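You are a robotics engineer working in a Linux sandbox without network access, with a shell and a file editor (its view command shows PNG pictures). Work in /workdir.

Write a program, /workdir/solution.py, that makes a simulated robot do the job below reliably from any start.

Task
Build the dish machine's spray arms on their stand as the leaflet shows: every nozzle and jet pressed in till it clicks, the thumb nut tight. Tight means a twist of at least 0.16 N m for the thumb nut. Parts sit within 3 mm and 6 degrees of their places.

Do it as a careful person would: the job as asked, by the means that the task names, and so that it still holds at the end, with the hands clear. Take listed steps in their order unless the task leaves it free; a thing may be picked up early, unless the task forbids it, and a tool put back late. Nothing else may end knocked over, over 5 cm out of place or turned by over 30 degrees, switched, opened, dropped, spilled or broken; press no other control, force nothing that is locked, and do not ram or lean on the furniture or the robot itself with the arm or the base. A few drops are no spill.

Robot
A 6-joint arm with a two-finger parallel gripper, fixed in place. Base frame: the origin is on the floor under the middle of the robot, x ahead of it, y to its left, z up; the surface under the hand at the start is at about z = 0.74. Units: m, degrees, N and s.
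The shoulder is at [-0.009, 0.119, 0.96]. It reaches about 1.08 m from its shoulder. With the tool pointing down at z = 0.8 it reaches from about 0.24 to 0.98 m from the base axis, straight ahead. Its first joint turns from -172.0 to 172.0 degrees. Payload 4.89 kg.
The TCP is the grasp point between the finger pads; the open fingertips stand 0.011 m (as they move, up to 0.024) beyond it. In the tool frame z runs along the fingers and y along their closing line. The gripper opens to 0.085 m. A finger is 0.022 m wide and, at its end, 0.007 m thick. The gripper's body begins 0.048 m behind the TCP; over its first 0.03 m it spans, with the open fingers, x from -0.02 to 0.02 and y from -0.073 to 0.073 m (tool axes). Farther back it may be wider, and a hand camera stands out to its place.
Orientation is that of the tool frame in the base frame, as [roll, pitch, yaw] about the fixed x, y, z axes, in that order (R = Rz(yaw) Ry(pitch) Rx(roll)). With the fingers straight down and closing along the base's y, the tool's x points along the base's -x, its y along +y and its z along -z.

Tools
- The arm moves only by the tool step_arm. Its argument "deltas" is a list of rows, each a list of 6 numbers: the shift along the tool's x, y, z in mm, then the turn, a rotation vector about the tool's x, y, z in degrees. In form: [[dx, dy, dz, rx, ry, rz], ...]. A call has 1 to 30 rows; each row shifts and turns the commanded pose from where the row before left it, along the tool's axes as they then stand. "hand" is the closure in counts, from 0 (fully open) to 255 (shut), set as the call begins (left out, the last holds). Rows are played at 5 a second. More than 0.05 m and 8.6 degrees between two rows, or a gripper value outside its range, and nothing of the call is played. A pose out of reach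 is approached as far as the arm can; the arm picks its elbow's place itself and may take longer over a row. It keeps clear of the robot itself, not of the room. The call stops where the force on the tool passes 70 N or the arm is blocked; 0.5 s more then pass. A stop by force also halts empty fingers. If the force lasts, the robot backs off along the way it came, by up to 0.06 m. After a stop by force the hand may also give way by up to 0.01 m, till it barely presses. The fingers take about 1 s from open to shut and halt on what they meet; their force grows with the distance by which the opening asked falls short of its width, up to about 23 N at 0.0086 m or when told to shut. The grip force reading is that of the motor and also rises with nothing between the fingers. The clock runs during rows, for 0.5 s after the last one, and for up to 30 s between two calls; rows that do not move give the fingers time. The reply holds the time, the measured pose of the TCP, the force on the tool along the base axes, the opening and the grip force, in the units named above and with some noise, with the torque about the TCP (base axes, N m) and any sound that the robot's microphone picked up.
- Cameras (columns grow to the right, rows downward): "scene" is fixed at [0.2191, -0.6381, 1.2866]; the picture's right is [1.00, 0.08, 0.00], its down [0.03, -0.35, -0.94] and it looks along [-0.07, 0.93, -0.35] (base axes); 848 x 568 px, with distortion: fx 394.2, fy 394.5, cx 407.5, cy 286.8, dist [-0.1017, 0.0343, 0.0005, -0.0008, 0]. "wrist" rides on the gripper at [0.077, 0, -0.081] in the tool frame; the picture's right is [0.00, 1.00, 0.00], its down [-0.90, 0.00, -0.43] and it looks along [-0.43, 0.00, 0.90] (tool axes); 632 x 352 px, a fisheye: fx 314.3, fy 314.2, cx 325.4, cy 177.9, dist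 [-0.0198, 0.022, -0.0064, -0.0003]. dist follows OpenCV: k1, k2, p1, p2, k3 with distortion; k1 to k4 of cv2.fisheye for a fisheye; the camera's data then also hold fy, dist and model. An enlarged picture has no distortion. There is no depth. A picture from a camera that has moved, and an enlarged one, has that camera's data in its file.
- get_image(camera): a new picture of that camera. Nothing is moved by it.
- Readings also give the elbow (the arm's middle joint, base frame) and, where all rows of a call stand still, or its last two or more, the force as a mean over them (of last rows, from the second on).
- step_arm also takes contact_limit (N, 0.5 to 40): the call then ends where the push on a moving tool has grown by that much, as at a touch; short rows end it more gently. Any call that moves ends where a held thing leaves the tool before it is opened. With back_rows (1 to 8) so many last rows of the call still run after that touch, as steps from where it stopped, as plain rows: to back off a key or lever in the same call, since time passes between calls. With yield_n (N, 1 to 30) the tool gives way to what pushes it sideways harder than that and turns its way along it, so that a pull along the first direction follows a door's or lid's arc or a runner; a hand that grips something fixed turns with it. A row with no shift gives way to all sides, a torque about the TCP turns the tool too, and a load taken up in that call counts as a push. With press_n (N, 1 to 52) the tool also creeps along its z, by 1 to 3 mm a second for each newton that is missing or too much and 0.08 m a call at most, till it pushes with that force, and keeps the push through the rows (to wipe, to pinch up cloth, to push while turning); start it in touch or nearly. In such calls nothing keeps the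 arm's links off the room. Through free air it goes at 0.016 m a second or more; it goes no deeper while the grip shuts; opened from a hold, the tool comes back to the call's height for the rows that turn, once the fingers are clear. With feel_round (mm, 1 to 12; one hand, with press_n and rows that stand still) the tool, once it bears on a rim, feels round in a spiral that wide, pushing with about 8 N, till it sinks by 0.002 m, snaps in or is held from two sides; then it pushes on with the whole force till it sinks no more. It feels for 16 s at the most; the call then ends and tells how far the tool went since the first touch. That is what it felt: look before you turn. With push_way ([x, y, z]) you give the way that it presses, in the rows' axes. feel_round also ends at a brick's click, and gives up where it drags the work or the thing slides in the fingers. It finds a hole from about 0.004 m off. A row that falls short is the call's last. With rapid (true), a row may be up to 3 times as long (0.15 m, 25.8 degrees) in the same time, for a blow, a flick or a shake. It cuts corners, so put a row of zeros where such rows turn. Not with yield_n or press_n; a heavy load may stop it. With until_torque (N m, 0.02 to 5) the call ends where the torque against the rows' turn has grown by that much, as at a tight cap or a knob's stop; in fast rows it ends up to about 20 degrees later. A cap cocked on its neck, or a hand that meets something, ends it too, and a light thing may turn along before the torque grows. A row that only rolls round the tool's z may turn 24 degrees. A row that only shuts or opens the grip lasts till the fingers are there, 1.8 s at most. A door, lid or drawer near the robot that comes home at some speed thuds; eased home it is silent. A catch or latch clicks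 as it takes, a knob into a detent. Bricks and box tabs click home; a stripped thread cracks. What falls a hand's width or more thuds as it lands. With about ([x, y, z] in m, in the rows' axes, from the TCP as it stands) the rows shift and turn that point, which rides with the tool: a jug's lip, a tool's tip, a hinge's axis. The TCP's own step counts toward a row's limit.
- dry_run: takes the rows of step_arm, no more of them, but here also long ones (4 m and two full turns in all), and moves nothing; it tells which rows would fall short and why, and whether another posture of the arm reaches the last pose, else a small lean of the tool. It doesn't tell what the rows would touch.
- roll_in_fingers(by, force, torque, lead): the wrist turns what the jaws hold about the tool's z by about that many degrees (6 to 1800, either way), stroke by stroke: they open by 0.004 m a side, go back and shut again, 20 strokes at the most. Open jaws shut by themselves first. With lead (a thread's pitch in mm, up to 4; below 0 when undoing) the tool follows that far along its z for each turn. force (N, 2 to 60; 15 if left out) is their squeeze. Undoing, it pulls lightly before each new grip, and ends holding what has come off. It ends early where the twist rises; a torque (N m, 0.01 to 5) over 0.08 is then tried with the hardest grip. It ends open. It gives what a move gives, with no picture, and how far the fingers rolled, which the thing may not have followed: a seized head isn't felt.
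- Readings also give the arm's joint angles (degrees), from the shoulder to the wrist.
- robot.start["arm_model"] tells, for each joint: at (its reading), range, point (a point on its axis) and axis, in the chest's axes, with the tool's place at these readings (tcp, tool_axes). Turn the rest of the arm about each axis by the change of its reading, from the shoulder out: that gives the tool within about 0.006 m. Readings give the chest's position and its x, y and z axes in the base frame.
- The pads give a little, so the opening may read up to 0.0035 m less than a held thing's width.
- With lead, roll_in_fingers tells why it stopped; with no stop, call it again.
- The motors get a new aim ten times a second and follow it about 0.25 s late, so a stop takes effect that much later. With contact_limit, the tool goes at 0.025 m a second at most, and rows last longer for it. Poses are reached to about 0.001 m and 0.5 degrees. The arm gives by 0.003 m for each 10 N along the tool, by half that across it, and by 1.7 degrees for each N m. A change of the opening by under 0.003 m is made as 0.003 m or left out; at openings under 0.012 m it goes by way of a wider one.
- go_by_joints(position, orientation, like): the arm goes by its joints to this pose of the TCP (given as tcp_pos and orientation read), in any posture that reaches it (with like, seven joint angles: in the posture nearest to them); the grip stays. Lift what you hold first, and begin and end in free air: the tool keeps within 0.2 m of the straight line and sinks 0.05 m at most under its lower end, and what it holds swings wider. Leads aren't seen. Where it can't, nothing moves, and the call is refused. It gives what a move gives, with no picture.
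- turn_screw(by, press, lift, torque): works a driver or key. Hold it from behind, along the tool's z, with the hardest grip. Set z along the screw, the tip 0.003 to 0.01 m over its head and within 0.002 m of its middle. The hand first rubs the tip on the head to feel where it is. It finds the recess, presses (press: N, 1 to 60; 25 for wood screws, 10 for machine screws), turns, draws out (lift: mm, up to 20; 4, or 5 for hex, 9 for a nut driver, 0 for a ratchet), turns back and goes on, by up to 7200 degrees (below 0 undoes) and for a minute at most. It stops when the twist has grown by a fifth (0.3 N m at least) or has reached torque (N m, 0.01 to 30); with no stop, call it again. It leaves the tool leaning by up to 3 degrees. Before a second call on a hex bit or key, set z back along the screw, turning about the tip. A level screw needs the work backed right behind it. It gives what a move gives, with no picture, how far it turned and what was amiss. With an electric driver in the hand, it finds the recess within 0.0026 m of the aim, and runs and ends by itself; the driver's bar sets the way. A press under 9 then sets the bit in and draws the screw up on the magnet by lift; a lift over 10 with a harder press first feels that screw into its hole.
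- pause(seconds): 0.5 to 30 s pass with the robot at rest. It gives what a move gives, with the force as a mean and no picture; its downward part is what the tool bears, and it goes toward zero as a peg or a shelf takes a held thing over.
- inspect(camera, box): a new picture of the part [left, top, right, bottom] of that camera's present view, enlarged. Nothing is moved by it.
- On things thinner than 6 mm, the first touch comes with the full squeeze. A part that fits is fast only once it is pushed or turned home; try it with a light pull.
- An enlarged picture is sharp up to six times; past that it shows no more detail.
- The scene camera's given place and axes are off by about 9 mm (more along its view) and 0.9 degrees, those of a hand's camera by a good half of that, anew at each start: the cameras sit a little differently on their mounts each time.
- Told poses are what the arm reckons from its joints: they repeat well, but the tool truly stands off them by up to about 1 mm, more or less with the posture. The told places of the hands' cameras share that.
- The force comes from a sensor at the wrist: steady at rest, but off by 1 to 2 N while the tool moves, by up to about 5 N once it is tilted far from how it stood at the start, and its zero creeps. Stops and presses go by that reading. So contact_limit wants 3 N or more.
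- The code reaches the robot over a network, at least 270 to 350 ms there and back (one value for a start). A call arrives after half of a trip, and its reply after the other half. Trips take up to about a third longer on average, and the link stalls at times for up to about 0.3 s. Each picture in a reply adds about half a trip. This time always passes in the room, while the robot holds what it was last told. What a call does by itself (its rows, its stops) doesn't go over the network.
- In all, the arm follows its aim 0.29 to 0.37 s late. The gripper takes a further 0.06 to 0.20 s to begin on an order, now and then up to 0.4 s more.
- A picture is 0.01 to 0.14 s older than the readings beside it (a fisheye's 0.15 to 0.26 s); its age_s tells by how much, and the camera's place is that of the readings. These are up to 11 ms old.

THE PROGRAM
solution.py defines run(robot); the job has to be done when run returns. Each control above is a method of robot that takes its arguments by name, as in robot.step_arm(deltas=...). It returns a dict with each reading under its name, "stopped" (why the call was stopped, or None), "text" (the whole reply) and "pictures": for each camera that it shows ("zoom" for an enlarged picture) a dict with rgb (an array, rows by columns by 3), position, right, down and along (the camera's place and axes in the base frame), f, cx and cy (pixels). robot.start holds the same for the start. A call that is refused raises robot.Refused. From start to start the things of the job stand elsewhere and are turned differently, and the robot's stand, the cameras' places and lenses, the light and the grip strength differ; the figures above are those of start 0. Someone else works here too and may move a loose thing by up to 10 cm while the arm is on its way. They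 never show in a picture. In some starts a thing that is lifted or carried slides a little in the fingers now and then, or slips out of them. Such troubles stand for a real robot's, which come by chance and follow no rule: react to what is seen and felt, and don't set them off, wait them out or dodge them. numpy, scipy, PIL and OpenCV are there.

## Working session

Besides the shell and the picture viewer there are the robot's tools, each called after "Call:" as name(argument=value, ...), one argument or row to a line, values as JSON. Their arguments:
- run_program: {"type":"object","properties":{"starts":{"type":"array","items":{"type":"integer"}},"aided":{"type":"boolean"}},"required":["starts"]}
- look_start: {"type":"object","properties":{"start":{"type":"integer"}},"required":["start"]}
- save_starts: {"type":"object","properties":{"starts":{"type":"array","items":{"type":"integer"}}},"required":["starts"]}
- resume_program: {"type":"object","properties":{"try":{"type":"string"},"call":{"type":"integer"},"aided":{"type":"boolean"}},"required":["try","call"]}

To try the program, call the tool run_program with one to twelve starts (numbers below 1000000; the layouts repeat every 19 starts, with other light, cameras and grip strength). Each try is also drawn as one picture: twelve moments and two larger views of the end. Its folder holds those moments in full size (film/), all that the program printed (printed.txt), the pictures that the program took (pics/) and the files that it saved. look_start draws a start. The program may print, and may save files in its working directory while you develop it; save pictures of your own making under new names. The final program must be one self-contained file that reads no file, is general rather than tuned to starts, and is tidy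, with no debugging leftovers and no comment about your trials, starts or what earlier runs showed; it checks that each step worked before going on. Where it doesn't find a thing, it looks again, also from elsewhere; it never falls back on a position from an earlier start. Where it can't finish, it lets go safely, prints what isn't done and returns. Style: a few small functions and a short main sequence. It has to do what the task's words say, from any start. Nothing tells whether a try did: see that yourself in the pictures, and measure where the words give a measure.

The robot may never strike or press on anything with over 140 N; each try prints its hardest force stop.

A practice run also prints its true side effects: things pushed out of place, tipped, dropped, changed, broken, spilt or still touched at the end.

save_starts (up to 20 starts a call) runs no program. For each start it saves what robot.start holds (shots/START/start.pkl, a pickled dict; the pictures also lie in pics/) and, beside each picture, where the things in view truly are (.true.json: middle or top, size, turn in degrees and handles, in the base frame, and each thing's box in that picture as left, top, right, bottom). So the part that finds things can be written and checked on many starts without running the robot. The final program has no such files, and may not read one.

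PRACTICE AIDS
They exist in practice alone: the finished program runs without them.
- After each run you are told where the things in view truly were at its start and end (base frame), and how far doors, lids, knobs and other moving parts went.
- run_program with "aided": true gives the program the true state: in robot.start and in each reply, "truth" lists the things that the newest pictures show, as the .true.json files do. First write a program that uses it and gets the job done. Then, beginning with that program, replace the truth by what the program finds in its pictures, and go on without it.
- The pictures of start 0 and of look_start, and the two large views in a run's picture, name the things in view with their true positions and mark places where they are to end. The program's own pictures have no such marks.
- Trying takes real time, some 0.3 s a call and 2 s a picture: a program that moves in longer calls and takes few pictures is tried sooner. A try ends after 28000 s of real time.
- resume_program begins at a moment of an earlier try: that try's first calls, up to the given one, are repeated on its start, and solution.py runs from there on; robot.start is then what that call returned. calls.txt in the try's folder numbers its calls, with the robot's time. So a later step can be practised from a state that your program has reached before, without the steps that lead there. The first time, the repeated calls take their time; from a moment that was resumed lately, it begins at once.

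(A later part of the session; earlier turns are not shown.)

```bash
cd /workdir && cat dev/src/50_plan.py dev/src/55_grip.py
```

```text
# ---------------------------------------------------------------- planning

LINK_RADIUS = 50
BODY_SKIN = skin(BODY_BOXES, 13)
HOVER = 45
STEEPEST_LEAN = 72


@lru_cache
def finger_skin(opening, shut, spacing):
    return skin(finger_boxes(opening, shut), spacing)


def hand_skin(opening):
    return np.vstack([BODY_SKIN, finger_skin(round(opening), 0, 13)])


def in_batches(measure, tools):
    return np.concatenate([np.zeros(0)] + [measure(tools[i:i + 300].astype(np.float32))
                                           for i in range(0, len(tools), 300)])


def lean_of(tools):
    return angle_between(tools[..., :3, 2], -Z)


def turn_between(tools, other):
    traces = np.sum(tools[..., :3, :3] * other[:3, :3], axis=(-1, -2))
    return np.degrees(np.arccos(np.clip((traces - 1) / 2, -1, 1)))


def drawn_in(tool, most):
    """The pose shifted by at most that much toward a distance from the base at which the arm moves freely."""
    outward = tool[:3, 3] * [1, 1, 0]
    return shifted(tool, unit(outward) * np.clip(560 - np.linalg.norm(outward), -most, most))


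class Planner:
    """Judges tool poses against what is known of the bench."""

    def __init__(self, kinematics, bench):
        self.kinematics, self.bench = kinematics, bench

    def slack(self, tools):
        """The degrees left in the joints' ranges; negative out of reach or near the robot's own column."""
        joints, links = self.kinematics.solve(tools)
        apart = np.linalg.norm(links[..., :4, :2] - self.kinematics.base[:2], axis=-1).min(-1) > 230
        return np.where(apart, self.kinematics.slack(joints), -1.0)

    def strain(self, tools, headroom):
        """A cost for poses that are awkward there or that much higher up; infinite out of reach."""
        slack = np.minimum(self.slack(tools), self.slack(shifted(tools, headroom * Z)))
        cost = np.maximum(20 - slack, 0) / 4 + np.maximum(lean_of(tools) - 45, 0) / 8
        return np.where((slack > 3) & (lean_of(tools) < STEEPEST_LEAN), cost, np.inf)

    def rise(self, tools, points, relief, margin):
        """How far each pose must rise for the arm's links and these points of the tool to keep a margin."""
        def measure(batch):
            links = relief.gap(self.kinematics.solve(batch)[1], LINK_RADIUS + margin) - LINK_RADIUS
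            return margin - np.minimum(relief.gap(apply(batch, points), margin), links)
        return in_batches(measure, tools)

    def airspace(self):
        """The relief to travel over: nowhere lower than a loose part that may have been put there."""
        relief = self.bench.relief(self.bench.things)
        relief.heights = np.maximum(relief.heights, self.bench.level + 28)
        return relief

    def way(self, line, points):
        """Lifts a close-set line of poses over what is under it; returns the poses to play."""
        line = np.array(line)
        needed = line[:, 2, 3] + np.maximum(self.rise(line, points, self.airspace(), 14), 0)
        steps = np.abs(np.subtract.outer(np.arange(len(line)), np.arange(len(line))))
        lifted = line.copy()
        lifted[:, 2, 3] = (needed - 12 * np.maximum(steps - 2, 0)).max(1)
        if np.isnan(self.kinematics.solve(lifted)[0]).any():
            raise Trouble("the way is out of reach")
        end = shifted(line[-1], (needed[-1] - line[-1, 2, 3]) * Z)
        poses = [line[0]]
        for target in [lifted[0], *lifted[:-1:2], lifted[-1], lifted[-1], end]:
            count = int(np.linalg.norm(target[:3, 3] - poses[-1][:3, 3]) / 46) + 1
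            poses += [between(poses[-1], target, (i + 1) / count) for i in range(count)]
        return poses[1:]

    def viewpoint(self, target, distance, slant, camera, joints, eyes):
        """A clear pose that shows the target at about that slant, and not as from the camera's recent places."""
        headings, leans, gazes = grid(np.arange(-150, 151, 30), (-25, -10, 5, 20, 35), (3, 14, 25))
        headings = headings + heading_of(target)
        rays = aimed(target, headings, leans + gazes)[:, :3, 2]
        tools = aimed(target - distance * rays, headings, leans) @ pose(-camera.on_tool[:3, 3])
        relief = self.airspace()
        clear = (self.slack(tools) > 8) & (self.rise(tools, hand_skin(FULL_OPENING), relief, 14) <= 0)
        if not clear.any():
            raise Trouble("there is no clear viewpoint")
        sight = target - np.arange(56, 160, 8)[:, None] * rays[:, None]
        effort = np.abs(self.kinematics.solve(tools)[0] - joints).max(1)
        cost = np.abs(np.abs(leans + gazes) - slant) + effort / 8 + 40 * (relief.gap(sight, 14) < 0)
        cost += sum(10 * np.exp(-(angle_between(rays, target - eye) / 22) ** 2) for eye in eyes)
        return tools[np.argmin(np.where(clear, cost, np.inf))]


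class Site:
    """The surroundings of a place where the fingers have to work."""

    def __init__(self, planner, things, around):
        self.planner, self.coarse = planner, planner.bench.relief(things)
        self.fine = planner.bench.relief(things, around)

    def finger_rise(self, tools, opening, shut, margin):
        points = finger_skin(opening, shut, 4)
        return 1.0 - in_batches(lambda batch: self.fine.gap(apply(batch, points), margin), tools)

    def body_rise(self, tools, margin=8):
        return self.planner.rise(tools, BODY_SKIN, self.coarse, margin)


class Berth(Site):
    """A place for a part, with the poses that the part may take there."""

    def __init__(self, planner, things, kind, poses, headroom=HOVER, short=(1, 6), steepest=STEEPEST_LEAN, blind=3):
        """short: how far above the place the hand may have to stop, by the plan and at the worst.

        blind: the cost of having the camera on the low side, from where it sees the place edge on.
        """
        super().__init__(planner, things, apply(poses[0], kind.middle))
        self.kind, self.poses, self.headroom = kind, poses, headroom
        self.short, self.steepest, self.blind = short, steepest, blind

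    def tools(self, held):
        """The tool poses that put a part so held in the berth. A round part may be taken to face any way."""
        if self.kind.faces != 2:
            held = held @ flat_pose((0, 0, 0), heading_of(held[1, :3]) - 90)
        tools = self.poses @ inverse(held)
        return tools[lean_of(tools) < self.steepest]

    def best(self, held, near=None):
        """The cost of the best of those tool poses, that pose, and how far above it the hand has to stop.

        With near, the pose of a hand that already holds the part, less is asked of the fit.
        """
        tools, planning = self.tools(held), near is None
        tools = tools[lean_of(tools) < self.steepest - 3 * planning]
        camera_low = tools[:, 2, 0] < -0.3
        cost = self.planner.strain(tools, self.headroom) + np.where(camera_low, self.blind if planning else 3, 0)
        tools, cost = tools[np.isfinite(cost)], cost[np.isfinite(cost)]
        if not len(tools):
            return np.inf, None, 0
        width = np.ptp(apply(held, np.vstack(self.kind.solids))[:, 1]).round()
        short, roomy = (np.maximum(self.finger_rise(tools, width + 8, width, margin), 0) for margin in (1.5, 4))
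        cost += short / 2 + 3 * (roomy > short) + (0 if planning else turn_between(tools, near) / 30)
        cost += 2 * (self.body_rise(tools, 12) > short)
        cost[(short > self.short[not planning]) | (self.body_rise(tools, 8 if planning else 4) > short)] = np.inf
        return cost.min(), tools[cost.argmin()], short[cost.argmin()]


def pad_cover(kind, held):
    """The mm of a part's side that lie between the pads, for each of its poses in the tool's frame."""
    along = np.arange(-84, 85, 6) if kind in ARMS else [0]
    x, z = grid(along, np.arange(kind.band[0] + 0.25, kind.band[1], 0.5))
    points = apply(held, np.c_[x, 0 * x, z]).reshape(len(held), len(along), len(z) // len(along), 3)
    inside = (np.abs(points[..., 0]) < PAD_HALF - 1) & (points[..., 2] < fingertip(kind.width) - 0.5)
    return inside.sum(-1).max(-1) / 2


def upward(tools):
    """The steepest way up along the pads."""
    return unit(Z - tools[:, 2:3, 1] * tools[:, :3, 1])


def side_grips(thing):
    """Tool poses that pinch a part's sides from every direction and reach as deep as is of use."""
    kind, up = thing.kind, thing.pose[2, :3]
    length = kind.band[1] - kind.band[0]
    if thing.lies:
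        spins, shifts, depth = heading_of(up) + np.array([0, 180]), np.arange(-24, 25, 1.5), kind.width / 2
    else:
        spins = np.arange(0, 360, 360 / kind.faces) if kind.faces else heading_of(up) + np.arange(0, 360, 15)
        shifts, depth = np.arange(-2, 3) * 4, min(length, 16) - length / 2
    spin, slant, shift = grid(spins, np.arange(-180, 180, 7.5), np.arange(-60, 61, 10) if kind in ARMS else shifts)
    return reaching(thing.pose @ aimed(kind.middle, spin, slant), shift, depth, kind.width)


def rough_grips(thing, width):
    """Tool poses that close on a part of that width from any side, however it then turns in the fingers."""
    heading, roll, lean, shift = grid(heading_of(thing.axis) + np.arange(3.75, 360, 7.5), (-10, 0, 10),
                                      np.arange(-52.5, 53, 7.5), (-6, 0, 6))
    tools = pose(thing.centre, turn(Z, heading) @ turn(X, roll)) @ aimed((0, 0, 0), 0, lean)
    return reaching(tools, shift, thing.kind.width / 2, width)


def reaching(tools, shift, depth, width):
    """Shifts tool poses level along the pads, and sets the fingertips that deep under the TCP's place."""
    tools = shifted(tools, shift[:, None] * np.cross(tools[:, :3, 1], upward(tools)) - depth * upward(tools))
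    return tools[lean_of(tools) < 55] @ pose(-fingertip(width) * Z)


def rough_cost(thing, tools):
    """Prefers grips that have the part's centre well inside the pads."""
    centre = apply(inverse(tools), thing.centre)
    inset = np.minimum(PAD_HALF - np.abs(centre[:, 0]), fingertip(thing.kind.width) - centre[:, 2])
    return np.where(inset > 2, 9 + np.maximum(7 - inset, 0) + 10 * np.abs(tools[:, 2, 1]), np.inf)


def side_cost(thing, tools):
    """Prefers grips that cover much of the part near its middle, with the camera looking along its axis."""
    kind, held = thing.kind, inverse(tools) @ thing.pose
    cover, middle = pad_cover(kind, held), apply(held, kind.middle)
    cost = np.maximum(min(kind.band[1] - kind.band[0] - 3, 12) - cover, 0) + 2 * np.maximum(6 - cover, 0)
    cost += np.abs(middle[:, 0]) / 8
    if kind in PLUGS:
        corners = apply(inverse(held), box((-PAD_HALF, PAD_HALF), (0,), (fingertip(kind.width),)))
        cost += np.maximum(kind.band[0] - corners[..., 2].min(1) - 2, 0) / 2
    else:
        slant = np.degrees(np.arctan2(held[:, 0, 2], np.abs(held[:, 2, 2])))
        cost += np.abs(slant - (0 if kind is NUT else 30)) / 8
    return np.where(cover >= 3.5, cost, np.inf)


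@dataclass
class Grip:
    tool: np.ndarray
    opening: float
    cost: float
    rough: bool = False


def clear_grips(planner, things, thing, rough=False):
    """The grips on a part that touch nothing else, best first."""
    site, grips = Site(planner, [other for other in things if other is not thing], thing.middle), []
    site.coarse, shut = planner.bench.relief(things), thing.kind.width
    site.fine.heights = np.maximum(site.fine.heights, thing.bottom)
    width = round(2 * np.linalg.norm(np.vstack(thing.solids) - thing.centre, axis=1).max()) if rough else shut
    poses = rough_grips(thing, width) if rough else side_grips(thing)
    poses = poses[np.isfinite(planner.strain(poses, HOVER))]
    for room, margin, penalty in ((2, 2, 0), (1, 1, 3)) if rough else ((5, 3, 0), (3, 1.5, 3)):
        opening = width + 2 * room
        rise = site.finger_rise(poses, opening, shut, margin)
        tools = shifted(poses, upward(poses) * (np.maximum(rise, 0) / upward(poses)[:, 2])[:, None])[rise < 25]
        cost = (rough_cost if rough else side_cost)(thing, tools) + planner.strain(tools, HOVER) + penalty
        tools, cost = tools[np.isfinite(cost)], cost[np.isfinite(cost)]
        clear = (site.body_rise(tools, 4 if rough and penalty else 8) <= 0) & (site.finger_rise(tools, opening, shut, margin) < 0.3)
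        grips += [Grip(tool, opening, value, rough) for tool, value in zip(tools[clear], cost[clear])]
    return sorted(grips, key=lambda grip: grip.cost)


def choose_grip(grips, thing, berth):
    """The best of the grips with which the part can also be put in the berth; None if there is none."""
    best, least = None, np.inf
    for grip in islice((grip for grip in grips if len(berth.tools(inverse(grip.tool) @ thing.pose))), 200):
        if grip.cost < least - 1:
            cost = grip.cost + berth.best(inverse(grip.tool) @ thing.pose)[0]
            if cost < least:
                best, least = replace(grip, cost=cost), cost
    return best


def seats(bench, kind):
    """The poses in which the things of one kind are to end."""
    carrier = PLUGS.get(kind, kind)
    base = bench.stand @ flat_pose(carrier.seat * Z, 90 if carrier is RINSE_ARM else 0)
    if kind not in PLUGS:
        return [base]
    return [base @ pose((x, 0, kind.seat - carrier.seat)) for x in sorted(carrier.holes, key=abs)]


def built_before(bench, kind):
    """The things that will be on the stand when the turn of this kind comes."""
    return [Thing(earlier, seat, True) for earlier in ORDER[:ORDER.index(kind)] for seat in seats(bench, earlier)]


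def seat_berth(planner, things, kind, seat):
    poses = seat @ flat_pose((0, 0, 0), np.arange(0, 360, 180 if kind in ARMS else 15))
    if kind in PLUGS:
        return Berth(planner, things, kind, poses, short=(5, 6.5), blind=np.inf)
    if kind is SLEEVE:
        poses = np.vstack([poses, poses @ pose(kind.height * Z, turn(X, 180))])
    return Berth(planner, things, kind, poses, SPINDLE.height - kind.seat + HOVER, steepest=9 if kind is NUT else 53)


def spare_berths(planner, things, thing):
    """Free places on the bench, best first, where a part can be laid so that it is then easy to grip."""
    bench, kind = planner.bench, thing.kind
    lying = kind in PLUGS or (kind is SLEEVE and thing.lies)
    rests = pose(Z * kind.width / 2, turn(Y, 90) @ turn(Z, [0, 180])) if lying else pose(kind.middle)[None]
    rests = flat_pose((0, 0, 0), np.arange(0, 360, 20))[:, None] @ rests @ pose(-kind.middle)
    relief = bench.relief(things + built_before(bench, NUT))
    relief.heights[bench.bare == 0] += 2
    spots = bench.patch.points(np.argwhere(bench.bare[::6, ::6])[:, ::-1] * 6, bench.level)
    cost = np.linalg.norm(spots - thing.middle, axis=1) / 100 + np.abs(np.linalg.norm(spots[:, :2], axis=1) - 660) / 50
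    cost += sum(2 * (relief.near(spots, margin) > bench.level + 1) for margin in (56, 72, 96))
    cost += np.maximum(-50 - heading_of(spots), 0) / 3
    cost[relief.near(spots, 40) > bench.level + 1] = np.inf
    for _ in range(12):
        spot = spots[cost.argmin()]
        if np.isinf(cost.min()):
            return
        cost[np.linalg.norm(spots - spot, axis=1) < 70] = np.inf
        poses = shifted(rests, spot).reshape(-1, 4, 4)
        later = poses[:, None] @ aimed(kind.middle, [0, 180], -50 if lying else -30) @ pose(-fingertip(kind.width) * Z)
        later = later[np.arange(len(poses)), lean_of(later).argmin(1)]
        easy = (planner.strain(later, HOVER) < 1) & (planner.rise(shifted(later, 12 * Z), BODY_SKIN, relief, 14) <= 0)
        easy &= relief.near(apply(poses, skin(kind.solids, 10)), 24).max(1) < bench.level + 1
        if easy.any():
            yield Berth(planner, things, kind, poses[easy], short=(4, 30))
```

```bash
cd /workdir && cat dev/src/60_job.py
```

```text
# ---------------------------------------------------------------- looking around

class Worker:
    """The arm at the bench: it knows what is there and what it holds, and finds its own way."""

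    def __init__(self, robot):
        self.arm, self.rng = Arm(robot), np.random.default_rng(0)
        self.bench = self.planner = self.held = None
        self.eyes = deque(maxlen=4)

    def travel(self, goal, opening=None):
        """Goes to the goal, or to the lowest pose above it that is well clear of everything."""
        points = [hand_skin(max(self.arm.opening, opening or 0))]
        if self.held:
            points.append(apply(self.held.pose, skin(self.held.kind.solids, 10)))
        self.arm.land(self.route(goal, np.vstack(points)), opening)

    def route(self, goal, points):
        """The poses to play: straight to the goal or, where that is out of reach, by way of the easy middle range."""
        start = self.arm.aim
        for pull in (0, 60, 150, 300):
            stops = [start, drawn_in(start, pull), drawn_in(goal, pull), goal] if pull else [start, goal]
            with suppress(Trouble):
                legs = [self.arm.line(first, last, stride=20) for first, last in zip(stops, stops[1:])]
                return self.planner.way([start, *chain(*legs)], points)
        raise Trouble("no clear way is within reach")

    def holds(self):
        return self.held is not None and self.arm.opening > 4

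    def check_hold(self, by_its_sides=False):
        if not self.holds():
            raise Trouble(f"the {self.held.kind.name} is not in the fingers")
        if by_its_sides and not -4.5 < self.arm.opening - self.held.kind.width < 2.5:
            raise Trouble(f"the {self.held.kind.name} is not held by its sides")

    def view(self, target, distance, half_width, slant):
        """A picture of a place from a clear viewpoint."""
        arm = self.arm
        tool = self.planner.viewpoint(target, distance, slant, arm.camera, arm.joints, self.eyes)
        self.eyes.append(apply(tool, arm.camera.on_tool[:3, 3]))
        self.travel(tool, FULL_OPENING)
        return arm.picture(target, half_width)

    def look(self, target, distance=240, half_width=110, slant=12):
        """Takes a picture of a place and notes the small parts that it shows."""
        view = self.view(target, distance, half_width, slant)
        self.bench.update(view)
        return view


def high_pose(heading):
    """A pose well above the bench from which the camera looks out along a heading."""
    return aimed(turn(Z, heading) @ X * 540 + Z * (BENCH_LEVEL + 400), heading, 12)


def from_above(arm, heading, radii, half_width):
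    """Pictures of places along a heading, taken from high up; none if the arm cannot turn that far."""
    try:
        arm.move(high_pose(heading), FULL_OPENING)
    except Trouble:
        return []
    return [arm.picture(turn(Z, heading) @ X * radius + Z * BENCH_LEVEL, half_width) for radius in radii]


def find_stand(arm):
    views = [arm.picture(apply(arm.pose, 350 * Z), 450)]
    ahead = heading_of(arm.pose[:3, 3])
    for heading in (None, 0, 40, -40, 75, -75):
        if heading is not None:
            views += from_above(arm, heading + ahead / 4, [600], 500)
        arm.camera.balance(views)
        stand = find_large(views[-1:], STAND, [], Patch(views[-1].tool[:3, 3], 700, 4), BENCH_LEVEL)
        if stand:
            return stand
    raise Trouble("the stand was not found")


def touch_level(arm, stand):
    """The height of the bench, from a light touch on the tip of the spindle."""
    tip = apply(stand.pose, Z * (SPINDLE.height + fingertip(0)))
    arm.move(aimed(tip + 60 * Z, heading_of(tip), 0), 0)
    arm.move(shifted(arm.aim, -45 * Z))
    short = arm.descend(shifted(arm.aim, -25 * Z), limit=4)
    level = arm.pose[2, 3] - fingertip(0) - SPINDLE.height
    arm.lift(80)
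    if short < 3:
        raise Trouble("the spindle is not where the pictures put it")
    return level


def calibrate(arm, stand):
    """Views the stand from several sides and solves for its pose and the camera's mount together."""
    target, views = stand.pose[:3, 3] + 30 * Z, []
    for heading, lean, gaze, distance in ((140, 0, 18, 330), (70, -15, 5, 300), (0, 25, 5, 350),
                                          (-140, -10, 10, 330), (-70, 10, 20, 330), (0, -20, 25, 290)):
        heading += heading_of(target)
        eye = target - distance * aimed(target, heading, lean + gaze)[:3, 2]
        arm.move(aimed(eye, heading, lean) @ pose(-arm.camera.on_tool[:3, 3]), FULL_OPENING)
        views.append(arm.picture(target, 190))
    hidden, heading = [view.hand for view in views], heading_of(stand.pose[:3, 0])
    stand.pose, support = fit(views, STAND, flat_pose([*stand.pose[:2, 3], BENCH_LEVEL], heading), (15, 2, 0.1, 3),
                              (24, 20, 16, 12, 12, 8, 5, 3, 2), hidden, calibrate=True)
    if support < 0.5:
        raise Trouble("the stand could not be measured")
    guess = flat_pose([*stand.pose[:2, 3], touch_level(arm, stand)], heading_of(stand.pose[:3, 0]))
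    stand.pose, _ = fit(views, STAND, guess, (2, 0.01, 0.002, 1), (3, 2, 2, 1, 1), hidden, calibrate=True)
    return views


def sweep(worker, views=()):
    """Maps the whole bench from above."""
    bench, views = worker.bench, list(views)
    headings = heading_of(bench.stand[:3, 3]) + np.arange(-2, 3) * 26 + worker.rng.uniform(-6, 6)
    worker.travel(high_pose(heading_of(worker.arm.pose[:3, 3])), FULL_OPENING)
    for heading in headings:
        views += from_above(worker.arm, heading, (520, 860), 290)
    bench.chart(views)
    for view in views:
        bench.update(view)


def look_closer(worker):
    """Takes a close picture of every part that has only been glimpsed, and drops those that do not bear it out."""
    bench = worker.bench
    for _ in range(40):
        glimpsed = [thing for thing in bench.loose(*SMALL) if not thing.is_sure]
        if not glimpsed:
            break
        thing = min(glimpsed, key=lambda thing: np.linalg.norm(thing.middle - worker.arm.pose[:3, 3]))
        for slant in (25 if thing.kind is SLEEVE else 12, 35):
            if thing in bench.things and not thing.is_sure:
                with suppress(Trouble):
                    worker.look(thing.middle, slant=slant)
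        if thing in bench.things and not thing.is_sure:
            bench.things.remove(thing)
    for kind in DRAB:
        for thing in sorted(bench.loose(kind), key=lambda thing: thing.quality)[:-1]:
            bench.things.remove(thing)


def search(worker, kind, thorough):
    """Looks for missing parts of one kind: where one was last seen, from above and, if thorough, all over."""
    bench = worker.bench
    last = np.r_[bench.last_seen.get(kind, bench.stand[:3, 3])[:2], bench.level + 10]
    spots = bench.patch.points(np.argwhere(bench.top[10::45, 10::45])[:, ::-1] * 45 + 10, bench.level + 10)
    spots = sorted(spots, key=lambda spot: np.linalg.norm(spot - last)) if thorough else []
    looks = [(last, 330, 190, slant) for slant in (15, 40, 40, 40)] + [None] + [(spot, 280, 150, 30) for spot in spots]
    for look in [None] * 3 if kind in ARMS else looks:
        if len(bench.loose(kind)) >= bench.lacking(kind):
            break
        with suppress(Trouble):
            worker.look(*look) if look else sweep(worker)
        look_closer(worker)
    bench.last_seen.pop(kind, None)


def take_stock(worker):
    """Looks for the parts that have gone missing since the last time."""
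    look_closer(worker)
    for kind in list(worker.bench.last_seen):
        search(worker, kind, thorough=False)


def survey(worker):
    """Finds the stand, calibrates the camera on it, maps the bench and finds the parts."""
    stand = find_stand(worker.arm)
    views = calibrate(worker.arm, stand)
    worker.bench = Bench(stand)
    worker.planner = Planner(worker.arm.kinematics, worker.bench)
    sweep(worker, views)
    look_closer(worker)
    for kind in ORDER:
        search(worker, kind, thorough=True)


def measure_arm(worker, thing):
    """Measures an arm on the bench; returns it, or None if it is not there."""
    bench, view = worker.bench, worker.look(thing.middle, 370, 270)
    found = find_large([view], thing.kind, bench.others(thing), Patch(thing.middle, 340, 3), bench.level)
    if found:
        thing.pose, thing.view = found.pose, view
    return found and thing


def measure_small(worker, thing):
    """Measures the part of that kind that is at about that place from two sides; None if they do not agree."""
    bench, kind, views, guesses = worker.bench, thing.kind, [], []
    for slant in (45, 22 if kind is SLEEVE else 10):
        views.append(worker.look(thing.middle, 220, 90, slant))
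        thing = bench.nearest(kind, thing.middle, 25)
        if not thing:
            return None
        guesses.append(thing.pose)
    hidden = [view.cover(bench.others(thing), thing.middle[2]) for view in views]
    doubt = (3, 0.5, 1, 10) if kind is NUT else (3, 2, 12, 10)
    T, quality = max((fit(views, kind, guess, doubt, (5, 3, 2, 1.2), hidden) for guess in guesses),
                     key=lambda result: result[1])
    if quality < 0.55:
        return None
    thing.pose, thing.view, thing.quality = T, views[-1], quality
    return thing


def examine(worker, thing):
    """Looks closely at a part before it is gripped; returns it as it is now."""
    for _ in range(3):
        with suppress(Trouble):
            found = (measure_arm if thing.kind in ARMS else measure_small)(worker, thing)
            if found:
                found.tries = thing.tries + 1
                return found
        if thing not in worker.bench.things:
            break
    else:
        worker.bench.forget(thing)
    if thing.kind in DRAB:
        worker.bench.phantoms.append(thing)
    raise Trouble(f"the {thing.kind.name} is no longer there")
```

```bash
cd /workdir && cat dev/src/70_handle.py; cat dev/tails/drop.py dev/tails/log.py dev/tails/trace.py
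```

```text
# ---------------------------------------------------------------- handling one part

THREAD_LEAD = 1.5
NUT_TORQUE = 0.3


def measure_again(worker, thing):
    """Measures a part in a picture from where the hand is, together with the last view of it."""
    kind, others = thing.kind, worker.bench.others(thing)
    views = [thing.view, worker.arm.picture(thing.middle, 170 if kind in ARMS else 45)]
    hidden = [view.cover(others, thing.middle[2]) for view in views]
    doubt = (2, 0.1, 0.05, 1) if kind in ARMS else (2, 0.5, 1 if kind is NUT else 3, 4)
    in_sight = kind in ARMS or likeness(views[1], kind, thing.pose, False, hidden[1])[1] > 0.3
    if in_sight and fit(views[1:], kind, thing.pose, doubt, (3, 2, 1.2), hidden[1:])[1] < 0.35:
        raise Trouble(f"the {kind.name} is not where it was")
    thing.pose, _ = fit(views, kind, thing.pose, doubt, (3, 2, 1.2, 1), hidden)


def fit_in_hand(view, held):
    """The pose of a held part in the tool's frame and its quality: as before, unless a slide explains it better."""
    kind, width = held.kind, held.kind.width - 1
    hidden = view.mask([apply(view.tool, solid) for solid in finger_boxes(width, width)])

    def refit(slide, tilt, doubt):
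        guess = pose(held.middle + slide * unit(X + 0.76 * Z), turn(Y, tilt)) @ shifted(held.pose, -held.middle)
        T, quality = fit([view], kind.glossy, view.tool @ guess, doubt, (4, 3, 2, 1.2, 0.8), [hidden], view.tool[:3, 1])
        return inverse(view.tool) @ T, quality

    T, quality = refit(0, 0, (0.4, 1, 0.5, 0.1))
    moved = np.linalg.norm(apply(T, kind.middle) - held.middle) > 1.6
    if quality > 0.8 and not moved:
        return T, quality
    slid = max((refit(slide, tilt, (3, 1, 1, 5)) for slide, tilt in product((0, -6, 6), (0, -15, 15))),
               key=lambda result: round(result[1], 2))
    return slid if slid[1] > quality + (-0.02 if moved else 0.1) else (T, quality)


def measure_in_hand(worker):
    """Finds how the part sits between the fingers; returns the picture."""
    arm, held, kind = worker.arm, worker.held, worker.held.kind
    worker.check_hold(by_its_sides=True)
    view = arm.picture(apply(arm.pose, held.middle), 120 if kind in ARMS else 45)
    T, held.quality = fit_in_hand(view, held)
    if held.quality < 0.4:
        raise Trouble(f"the {kind.name} does not sit well in the fingers")
    held.pose = T
    return view


def take(worker, thing, grip):
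    """Grips a part that has just been examined, and lifts it."""
    arm, kind = worker.arm, thing.kind
    worker.travel(shifted(grip.tool, HOVER * Z), FULL_OPENING)
    planned = thing.middle, inverse(thing.pose) @ grip.tool
    measure_again(worker, thing)
    tool = shifted(grip.tool, thing.middle - planned[0]) if grip.rough else thing.pose @ planned[1]
    worker.travel(shifted(tool, 25 * Z), grip.opening)
    if arm.descend(tool) > 3:
        raise Trouble(f"the fingers met something over the {kind.name}")
    arm.set_opening(0)
    held = inverse(arm.pose) @ thing.pose
    worker.held = Thing(kind, shifted(held, -apply(held, kind.middle)[1] * Y))
    worker.bench.forget(thing)
    worker.check_hold()
    arm.lift(30)
    worker.check_hold(by_its_sides=not grip.rough)
    if kind in ARMS:
        measure_in_hand(worker)


def aim_for(worker, berth):
    """The tool pose that puts the held part in the berth, and how far above it the hand has to stop."""
    cost, tool, short = berth.best(worker.held.pose, near=worker.arm.pose)
    if np.isinf(cost):
        raise Trouble(f"the {berth.kind.name} cannot be put down the way it is held")
    return tool, short


def let_go(worker):
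    """Opens the fingers a little and lifts them clear."""
    worker.arm.set_opening(worker.arm.opening + 9)
    worker.held = None
    worker.arm.lift(30)


def lay_down(worker, berth):
    """Sets the held part down on the bench by feel, and notes where it is then."""
    arm = worker.arm
    worker.travel(aim_for(worker, berth)[0])
    with suppress(Trouble):
        measure_in_hand(worker)
    worker.check_hold()
    tool, short = aim_for(worker, berth)
    worker.travel(tool)
    if not 1.5 < arm.descend(shifted(tool, -10 * Z), limit=4) < short + 24:
        raise Trouble(f"the bench was not felt under the {berth.kind.name}")
    worker.check_hold()
    worker.bench.things.append(Thing(berth.kind, tool @ worker.held.pose))
    let_go(worker)


def hole_shift(worker, view, kind, seat):
    """How far the picture shows an arm's hole to be from its place in the plan."""
    carrier = worker.bench.of(PLUGS[kind])[0]
    hidden = view.cover(worker.bench.others(carrier) + [Thing(kind, view.tool @ worker.held.pose)], carrier.top)
    T, support = fit([view], carrier.kind, carrier.pose, (1.5, 1, 0.02, 0.5), (3, 2, 1.2, 1), [hidden])
    return (T @ inverse(carrier.pose) @ seat - seat)[:3, 3] * [1, 1, 0] * (support > 0.4)


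def likeliest_offset(misses):
    """Where a hole most probably is, given the offsets at which it was not."""
    cells = np.stack(grid(np.linspace(-4, 4, 33), np.linspace(-4, 4, 33), [0]), 1)
    chance = np.exp(-dot(cells, cells) / 2.5)
    for miss in misses:
        chance *= 1 - 0.9 * np.exp(-(np.linalg.norm((cells - miss)[:, :2], axis=1) / 0.9) ** 4)
    return cells[chance.argmax()]


def sink(arm, goal, enough):
    """Lowers the tool as long as it gains depth, giving way to chamfers; returns the mm that are left."""
    left = arm.descend(goal, limit=4)
    for _ in range(12):
        if left < min(enough, 1):
            break
        before, left = left, arm.descend(shifted(arm.aim, (goal - arm.aim)[2, 3] * Z), limit=5)
        if before - left < 0.35:
            break
    return left


def work_in(worker, tool, enough):
    """Lowers the held part toward a pose, and tries beside it where it sticks; True if it gets low enough."""
    arm, goal, misses, lowest = worker.arm, tool, [], np.inf
    while len(misses) < 12:
        left = sink(arm, goal, enough)
        worker.check_hold()
        if left < enough:
            return True
        if left < lowest - 4:
            lowest, misses = left, []
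        enough = min(enough, left - 1.2)
        misses.append((arm.pose - tool)[:3, 3])
        if worker.held.kind in ARMS and left < 18:
            spindle, angle = worker.bench.stand[:3, 3], 0.7 * ((len(misses) + 1) // 2) * (-1) ** len(misses)
            goal = pose(spindle, turn(Z, angle)) @ shifted(tool, -spindle)
        else:
            goal = shifted(tool, likeliest_offset(misses))
        arm.land([shifted(arm.aim, 4 * Z), shifted(goal, (left + 2.5) * Z)])
    return False


def insert(worker, berth):
    """Puts the held part over its seat and lowers it there."""
    arm, kind = worker.arm, berth.kind
    entry = kind.band[0] if kind in PLUGS else SPINDLE.height - kind.seat
    for _ in range(4):
        worker.travel(shifted(aim_for(worker, berth)[0], (entry + 20) * Z))
        view = measure_in_hand(worker)
        tool, short = aim_for(worker, berth)
        if turn_between(tool, arm.pose) > 10:
            continue
        if kind in PLUGS:
            tool = shifted(tool, hole_shift(worker, view, kind, berth.poses[0]))
        arm.move(shifted(tool, (entry + 4) * Z))
        depth = max(short, 2) if kind in PLUGS else short - 1
        enough = entry - 1.8 if kind in PLUGS else entry - 3.5 if kind is NUT else short + 4
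        if work_in(worker, shifted(tool, depth * Z), enough - depth):
            return let_go(worker)
        arm.lift(max(tool[2, 3] + entry + 20 - arm.pose[2, 3], 20))
    raise Trouble(f"the {kind.name} would not go in")


def height_over_seat(worker, kind, seat):
    """Looks for a part on a seat; returns how many mm above home it is, or None if there is none."""
    bench, middle = worker.bench, apply(seat, kind.middle)
    doubt = (0.7, 3, 4, 25) if kind in PLUGS else (0.3, 3, 0.5, 0.5) if kind in ARMS else (0.5, 3, 1, 25)
    for _ in range(2):
        view = worker.view(middle, *((330, 200) if kind in ARMS else (200, 50)), slant=40)
        hidden, results = view.cover([thing for thing in bench.things if thing.kind is not kind or thing.seated],
                                     middle[2] + 3), []
        for height in (0, 4, 8, 12):
            T, quality = fit([view], kind, shifted(seat, height * Z), doubt, (3, 2, 1.2), [hidden])
            if kind.tint:
                quality *= likeness(view, kind, T, blobs(view, kind, hidden), hidden)[0]
            results.append((quality * (np.linalg.norm((T - seat)[:2, 3]) < 3), (T - seat)[2, 3]))
        quality, height = max(results)
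        if quality > 0.4:
            return height
    bench.update(view)
    return None


def reach_from_above(worker, place, opening, headings):
    """Brings the hand, pointing straight down, over a place on the stand; returns the pose to go down to."""
    tools = aimed(place + fingertip(opening) * Z, headings, 0)
    site = Site(worker.planner, worker.bench.things, place)
    cost = worker.planner.strain(tools, HOVER) + turn_between(tools, worker.arm.pose) / 60
    cost[np.maximum(site.finger_rise(tools, opening, opening, 3), site.body_rise(tools)) > 0] = np.inf
    if np.isinf(cost.min()):
        raise Trouble("there is no room for the hand")
    worker.travel(tools[cost.argmin()], opening)
    return tools[cost.argmin()]


def press_home(worker, kind, seat):
    """Pushes a nozzle or jet with the shut fingertips until it has clicked."""
    arm = worker.arm
    tool = reach_from_above(worker, apply(seat, kind.height * Z), 0, np.arange(0, 360, 15))
    arm.heard.clear()
    if not -1.5 < arm.descend(shifted(tool, -3 * Z), limit=4) - 3 < kind.band[0] + 1:
        raise Trouble(f"no {kind.name} stands in the hole")
    for force in (20, 28, 38):
        arm.push(force)
        home = arm.pose[2, 3] - tool[2, 3] < 1.8
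        if home and arm.heard:
            break
    arm.lift(50)
    if not home:
        raise Trouble(f"the {kind.name} did not click home")


def tighten(worker, seat, height):
    """Screws the nut down until it takes the torque, and sees that it is down then."""
    arm = worker.arm
    tool = reach_from_above(worker, apply(seat, (height + 4) * Z), NUT.width + 12, np.arange(0, 360, 15))
    if arm.descend(tool) > 3:
        raise Trouble("the fingers met something over the thumb nut")
    tight = any("torque" in (arm.call("roll_in_fingers", by=1800, force=15, torque=NUT_TORQUE, lead=THREAD_LEAD) or "")
                for _ in range(4))
    arm.lift(50)
    height = height_over_seat(worker, NUT, seat)
    if not tight or height is None or height > 3.5:
        raise Trouble("the thumb nut is not tight on its seat")


# ---------------------------------------------------------------- the job

def set_aside(worker, thing):
    """Moves a part that has just been examined to a free place where it is easy to grip; False if it is hemmed in."""
    planner, bench = worker.planner, worker.bench
    for rough in (False,) if thing.kind in ARMS else (False, True):
        grips = clear_grips(planner, bench.things, thing, rough)
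        for berth in spare_berths(planner, bench.others(thing), thing) if grips else ():
            grip = choose_grip(grips, thing, berth)
            if grip:
                take(worker, thing, grip)
                lay_down(worker, berth)
                return True
    return False


def bring_into_the_open(worker, thing):
    """Sets a part aside or, if it is hemmed in, one of its neighbours."""
    if set_aside(worker, thing):
        return
    distances = {other: np.linalg.norm(other.middle - thing.middle) for other in worker.bench.loose(*SMALL)}
    for other in sorted(distances, key=distances.get):
        if 0 < distances[other] < 80 and set_aside(worker, examine(worker, other)):
            return
    raise Trouble(f"there is no room to grip the {thing.kind.name}")


def recover(worker, trouble):
    """After a step has failed: gets the hand clear and empty, and notes where a lost part may be."""
    arm, bench = worker.arm, worker.bench
    print(f"Trying again, as {trouble}.")
    if worker.planner.slack(shifted(arm.aim, 35 * Z)) > 3:
        arm.lift(30)
    if worker.holds():
        for berth in spare_berths(worker.planner, bench.things, Thing(worker.held.kind, arm.pose @ worker.held.pose)):
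            if worker.holds():
                with suppress(Trouble):
                    lay_down(worker, berth)
    if worker.holds():
        raise Trouble(f"the {worker.held.kind.name} could not be put down")
    if worker.held:
        bench.last_seen[worker.held.kind], worker.held = apply(arm.pose, worker.held.middle), None


def is_in_the_way(worker, thing):
    """Whether a part would be hard to see or to grip once the things before it are on the stand."""
    bench = worker.bench
    built = built_before(bench, thing.kind)
    if thing.middle[2] > bench.level + 45:
        return True
    if bench.relief(built).near(thing.middle, 110) < bench.level + 40:
        return False
    grips = clear_grips(worker.planner, bench.of(STAND, SPINDLE, BOARD, LEAFLET) + built, thing)
    return not grips or grips[0].cost > 6 or bench.relief(built).near(thing.middle, 24) > bench.level + 40


def clear_the_stand(worker):
    """Moves the parts aside that the arms would come to lie over."""
    for _ in range(24):
        waiting = [thing for thing in worker.bench.loose(*SMALL) if thing.tries < 3 and is_in_the_way(worker, thing)]
        if not waiting:
            return
        try:
            bring_into_the_open(worker, examine(worker, min(waiting, key=lambda thing: thing.tries)))
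        except Trouble as trouble:
            recover(worker, trouble)
            take_stock(worker)


def deliver(worker, kind, seat):
    """Brings a loose part of that kind to the seat, by way of a better place on the bench if need be."""
    planner, bench = worker.planner, worker.bench

    def plan(thing):
        berth = seat_berth(planner, bench.others(thing), kind, seat)
        return berth, choose_grip(clear_grips(planner, bench.things, thing), thing, berth)

    for patience in (9, 12, 20):
        if not bench.loose(kind):
            search(worker, kind, thorough=True)
        if not bench.loose(kind):
            raise Trouble(f"no loose {kind.name} was found")
        thing = min(bench.loose(kind), key=lambda thing: getattr(plan(thing)[1], "cost", 30) + 10 * thing.tries)
        thing = examine(worker, thing)
        berth, grip = plan(thing)
        if grip and grip.cost < patience:
            take(worker, thing, grip)
            return insert(worker, berth)
        bring_into_the_open(worker, thing)
    raise Trouble(f"the {kind.name} could not be brought to its place")


def make_fast(worker, kind, seat, height):
    """Finishes a part that is that many mm above its seat."""
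    if height is None:
        raise Trouble(f"the {kind.name} is not on its seat")
    if kind in PLUGS:
        press_home(worker, kind, seat)
    elif kind is NUT:
        tighten(worker, seat, height)
    elif height > 4:
        raise Trouble(f"the {kind.name} is not down on its seat")


def install(worker, kind, seat):
    """Seats one part and makes it fast, checking each step and trying again where one fails."""
    stuck = 0
    for attempt in range(12):
        try:
            height = height_over_seat(worker, kind, seat) if attempt else None
            stuck = 0 if height is None else stuck + 1
            if stuck > 2 and kind in PLUGS:
                worker.bench.add(Thing(kind, shifted(seat, height * Z)))
                height = None
            if height is None:
                if attempt % 4 == 3:
                    sweep(worker)
                take_stock(worker)
                clear_the_stand(worker)
                deliver(worker, kind, seat)
                height = height_over_seat(worker, kind, seat)
            make_fast(worker, kind, seat, height)
            return worker.bench.add(Thing(kind, seat, seated=True))
        except Trouble as trouble:
            recover(worker, trouble)
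    raise Trouble(f"the {kind.name} could not be fitted")


def stand_clear(worker):
    """Takes the hand up and away from the work."""
    with suppress(Trouble):
        if worker.bench:
            worker.travel(high_pose(heading_of(worker.arm.pose[:3, 3])))


def run(robot):
    worker = Worker(robot)
    try:
        survey(worker)
        for kind in ORDER:
            for seat in seats(worker.bench, kind):
                install(worker, kind, seat)
        print("The spray arms are built.")
    except Trouble as trouble:
        left = [kind.name for kind in ORDER if not worker.bench or worker.bench.lacking(kind)]
        print(f"Stopped, as {trouble}. Not done: {', '.join(left)}.")
    stand_clear(worker)


_travel = Worker.travel
_RNG = []
DROP = {"arm": 0.0, "small": 0.5}
_DROPPED = {}
CAP[0] = 2200


def _dropping(self, goal, opening=None):
    if not _RNG:
        _RNG.append(np.random.default_rng(int(self.arm.robot.start["pictures"]["wrist"]["rgb"].sum())))
    rng = _RNG[0]
    h = self.held
    far = np.linalg.norm((goal - self.arm.aim)[:2, 3]) > 40
    if h and far and rng.random() < DROP["arm" if h.kind in ARMS else "small"] and _DROPPED.get(h.kind, 0) < max(h.kind.count, 2):
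        _DROPPED[h.kind] = _DROPPED.get(h.kind, 0) + 1
        poses = self.route(goal, np.vstack([hand_skin(self.arm.opening), apply(h.pose, skin(h.kind.solids, 10))]))
        k = int(rng.integers(1, len(poses)))
        self.arm.follow(poses[:k])
        self.arm.follow(poses[k:k + 2] + [poses[k:k + 2][-1]], self.arm.opening + 14)
        print(f"[{CALLS[0]}] FORCED DROP {h.kind.name} row {k}/{len(poses)} at {apply(self.arm.pose, h.middle)} stand frame {apply(inverse(self.bench.stand) @ self.arm.pose, h.middle)}")
        self.arm.set_opening(0)
        raise Trouble("it was dropped")
    return _travel(self, goal, opening)


Worker.travel = _dropping


import pickle, time, re
_LOG = open("trace.txt", "w")
say = print


def print(*a):
    say(*a, file=_LOG, flush=True)


np.set_printoptions(precision=1, suppress=True, linewidth=200)
_call = Arm.call
CALLS = [0]
VERBOSE = [False]


def _logged(self, control, **a):
    before = self.aim
    r = _call(self, control, **a)
    CALLS[0] += 1
    rd = self.reading
    if VERBOSE[0] or (r and 'as much as was asked' not in r):
        opts = {k: v for k, v in a.items() if k != "deltas"}
        print(f"  [{CALLS[0]}] {control} n{len(a.get('deltas', []))} {opts} pos {self.pose[:3, 3]} F {np.array(rd['wrist_force'])} T {np.round(rd['torque'], 2).tolist()} w {self.opening:.1f} stop {r}")
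    extra = [l for l in rd["text"].split("\n") if not re.match(r"(clock|tcp_pos|orientation|wrist_force|torque|gripper_|joint angles|elbow|chest)", l)]
    if extra and (VERBOSE[0] or any("heard" in l and "snap" not in l for l in extra)):
        print("     text:", " | ".join(extra)[:400])
    return r


Arm.call = _logged
_picture = Arm.picture


def _pic(self, *a):
    v = _picture(self, *a)
    CALLS[0] += 1
    v.name = CALLS[0]
    return v


Arm.picture = _pic


def show(name, view, things):
    s = 1
    im = view.rgb[..., ::-1].copy()
    for t in things:
        if t.kind.tint:
            for u, v in outline(view, t.kind, t.pose, 6)[1]:
                cv2.circle(im, (int(u * 16), int(v * 16)), 14, (0, 255, 0), -1, cv2.LINE_AA, 4)
        for m in t.kind.marks:
            for u, v in trace(view, t.pose, m, 6)[1]:
                if abs(u) < 2000 and abs(v) < 2000:
                    cv2.circle(im, (int(u * 16), int(v * 16)), 14, (255, 0, 255), -1, cv2.LINE_AA, 4)
    cv2.imwrite(f"o_{CALLS[0]:03d}_{name}.png", im)


def rv(T):
    return Rotation.from_matrix(T[:3, :3]).as_rotvec(degrees=True)


def _wrap(name, before=None, after=None):
    f = globals()[name]

    def g(*a, **k):
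        if before:
            print(f"[{CALLS[0]}] {name}", before(*a, **k))
        r = f(*a, **k)
        if after:
            s = after(r, *a, **k)
            if s is not None:
                print(f"[{CALLS[0]}] {name} ->", s)
        return r
    globals()[name] = g


def _th(t):
    return f"{t.kind.name} {t.middle} tilt {angle_between(t.axis, Z):.0f} q{t.quality:.2f}"


def _tool(T):
    return f"lean {lean_of(T):.0f}{'T' if T[2, 0] > 0 else 'U'}"


def _held(w):
    h = w.held
    return f"mid {h.middle} slant {np.degrees(np.arctan2(h.axis[0], -h.axis[2])):.1f} skew {np.degrees(h.axis[1]):.1f} q{h.quality:.2f} w{w.arm.opening:.1f}"


def _dump(w, name):
    b = w.bench
    pickle.dump((w.arm.camera.error, w.arm.camera.gain, b.top + b.bare, b.ground, [(x.kind.name, x.pose) for x in b.things]), open(name, "wb"))


def _inhand(r, w):
    show("hand", r, [Thing(w.held.kind, r.tool @ w.held.pose)])
    return _held(w)


def _again(r, w, t):
    return _th(t)


def _survey(r, w):
    _dump(w, "bench.pkl")
    e = w.arm.camera.error
    return f"stand {w.bench.stand[:3, 3]} cam {e[:3, 3]} {rv(e)} counts {[len(w.bench.of(k)) for k in (BOARD, LEAFLET, *ORDER)]} cpu {time.process_time():.0f}"


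_wrap("survey", after=_survey)
_wrap("search", before=None, after=lambda r, w, k, **o: None if len(w.bench.loose(k)) == w.bench.lacking(k) else f"{k.name} {[x.middle for x in w.bench.loose(k)]} lacking {w.bench.lacking(k)}")
_wrap("sweep", before=lambda w, *a: "")
_wrap("examine", after=lambda r, w, t: _th(r))
_wrap("set_aside", before=lambda w, t: (_dump(w, f"b{CALLS[0]}.pkl"), t.kind.name)[1])
_wrap("take", before=lambda w, t, g: f"{_tool(g.tool)} cost {g.cost:.1f} room {g.opening - t.kind.width:.0f}{' ROUGH' if g.rough else ''} cover {pad_cover(t.kind, (inverse(g.tool) @ t.pose)[None])[0]}")
_wrap("measure_again", after=_again)
_wrap("measure_in_hand", before=None, after=_inhand)
_wrap("hole_shift", after=lambda r, *a: r)
_wrap("sink", after=lambda r, arm, goal, e: f"left {r:.1f} at {arm.pose[:2, 3]} track {(arm.pose - goal)[:2, 3]}")
_wrap("work_in", after=lambda r, w, tool, e: f"{r} {_tool(tool)} off {w.arm.pose[:3, 3] - tool[:3, 3]} enough {e:.1f} F {np.array(w.arm.reading['wrist_force'])}")
_wrap("height_over_seat", after=lambda r, w, k, s: f"{k.name} {r if r is None else round(r, 1)}")
_wrap("press_home", after=lambda r, w, *a: f"{w.arm.heard}")
_wrap("install", after=lambda r, w, k, s: f"DONE {k.name} t {w.arm.reading['clock']:.0f} cpu {time.process_time():.0f}")
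_push = Arm.push


def _pushed(self, force, poses=None, **o):
    p = self.pose
    _push(self, force, poses, **o)
    extra = [l for l in self.reading["text"].split("\n") if not re.match(r"(clock|tcp_pos|orientation|wrist_force|torque|gripper_|joint|elbow|chest|mean force)", l)]
    print(f"[{CALLS[0]}]   push {force} {o} moved {self.pose[:3, 3] - p[:3, 3]} z {self.pose[2, 3]:.1f} F {np.array(self.reading['wrist_force'])} {' '.join(extra)[:200]}")


Arm.push = _pushed


_pic0 = Arm.picture
_W = []
_init = Worker.__init__


def _init2(self, robot):
    _init(self, robot)
    _W.append(self)


Worker.__init__ = _init2
_STATES = {}
CAP = [1500]


def _state():
    w = _W[-1] if _W else None
    if w and w.bench:
        _STATES[CALLS[0]] = dict(things=[(x.kind.name, x.pose, x.seated) for x in w.bench.things], aim=w.arm.aim, opening=w.arm.opening,
                                 held=w.held and (w.held.kind.name, w.held.pose))
        pickle.dump(_STATES, open("states.pkl", "wb"))


_call1 = Arm.call


def _call2(self, control, **a):
    if CALLS[0] > CAP[0]:
        raise RuntimeError('call cap')
    _state()
    return _call1(self, control, **a)


Arm.call = _call2
_wrap("lay_down", after=lambda r, w, b: f"{w.bench.things[-1].middle}")


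_run = run


def run(robot):
    import traceback
    try:
        _run(robot)
    except Exception:
        print(traceback.format_exc())
        say(traceback.format_exc()[-600:])
    lines = open("trace.txt").read().split("\n")
    say("done", sum("DONE" in l for l in lines), "troubles", sum(l.startswith("Trying") for l in lines), "|", lines[-2][:150])
```

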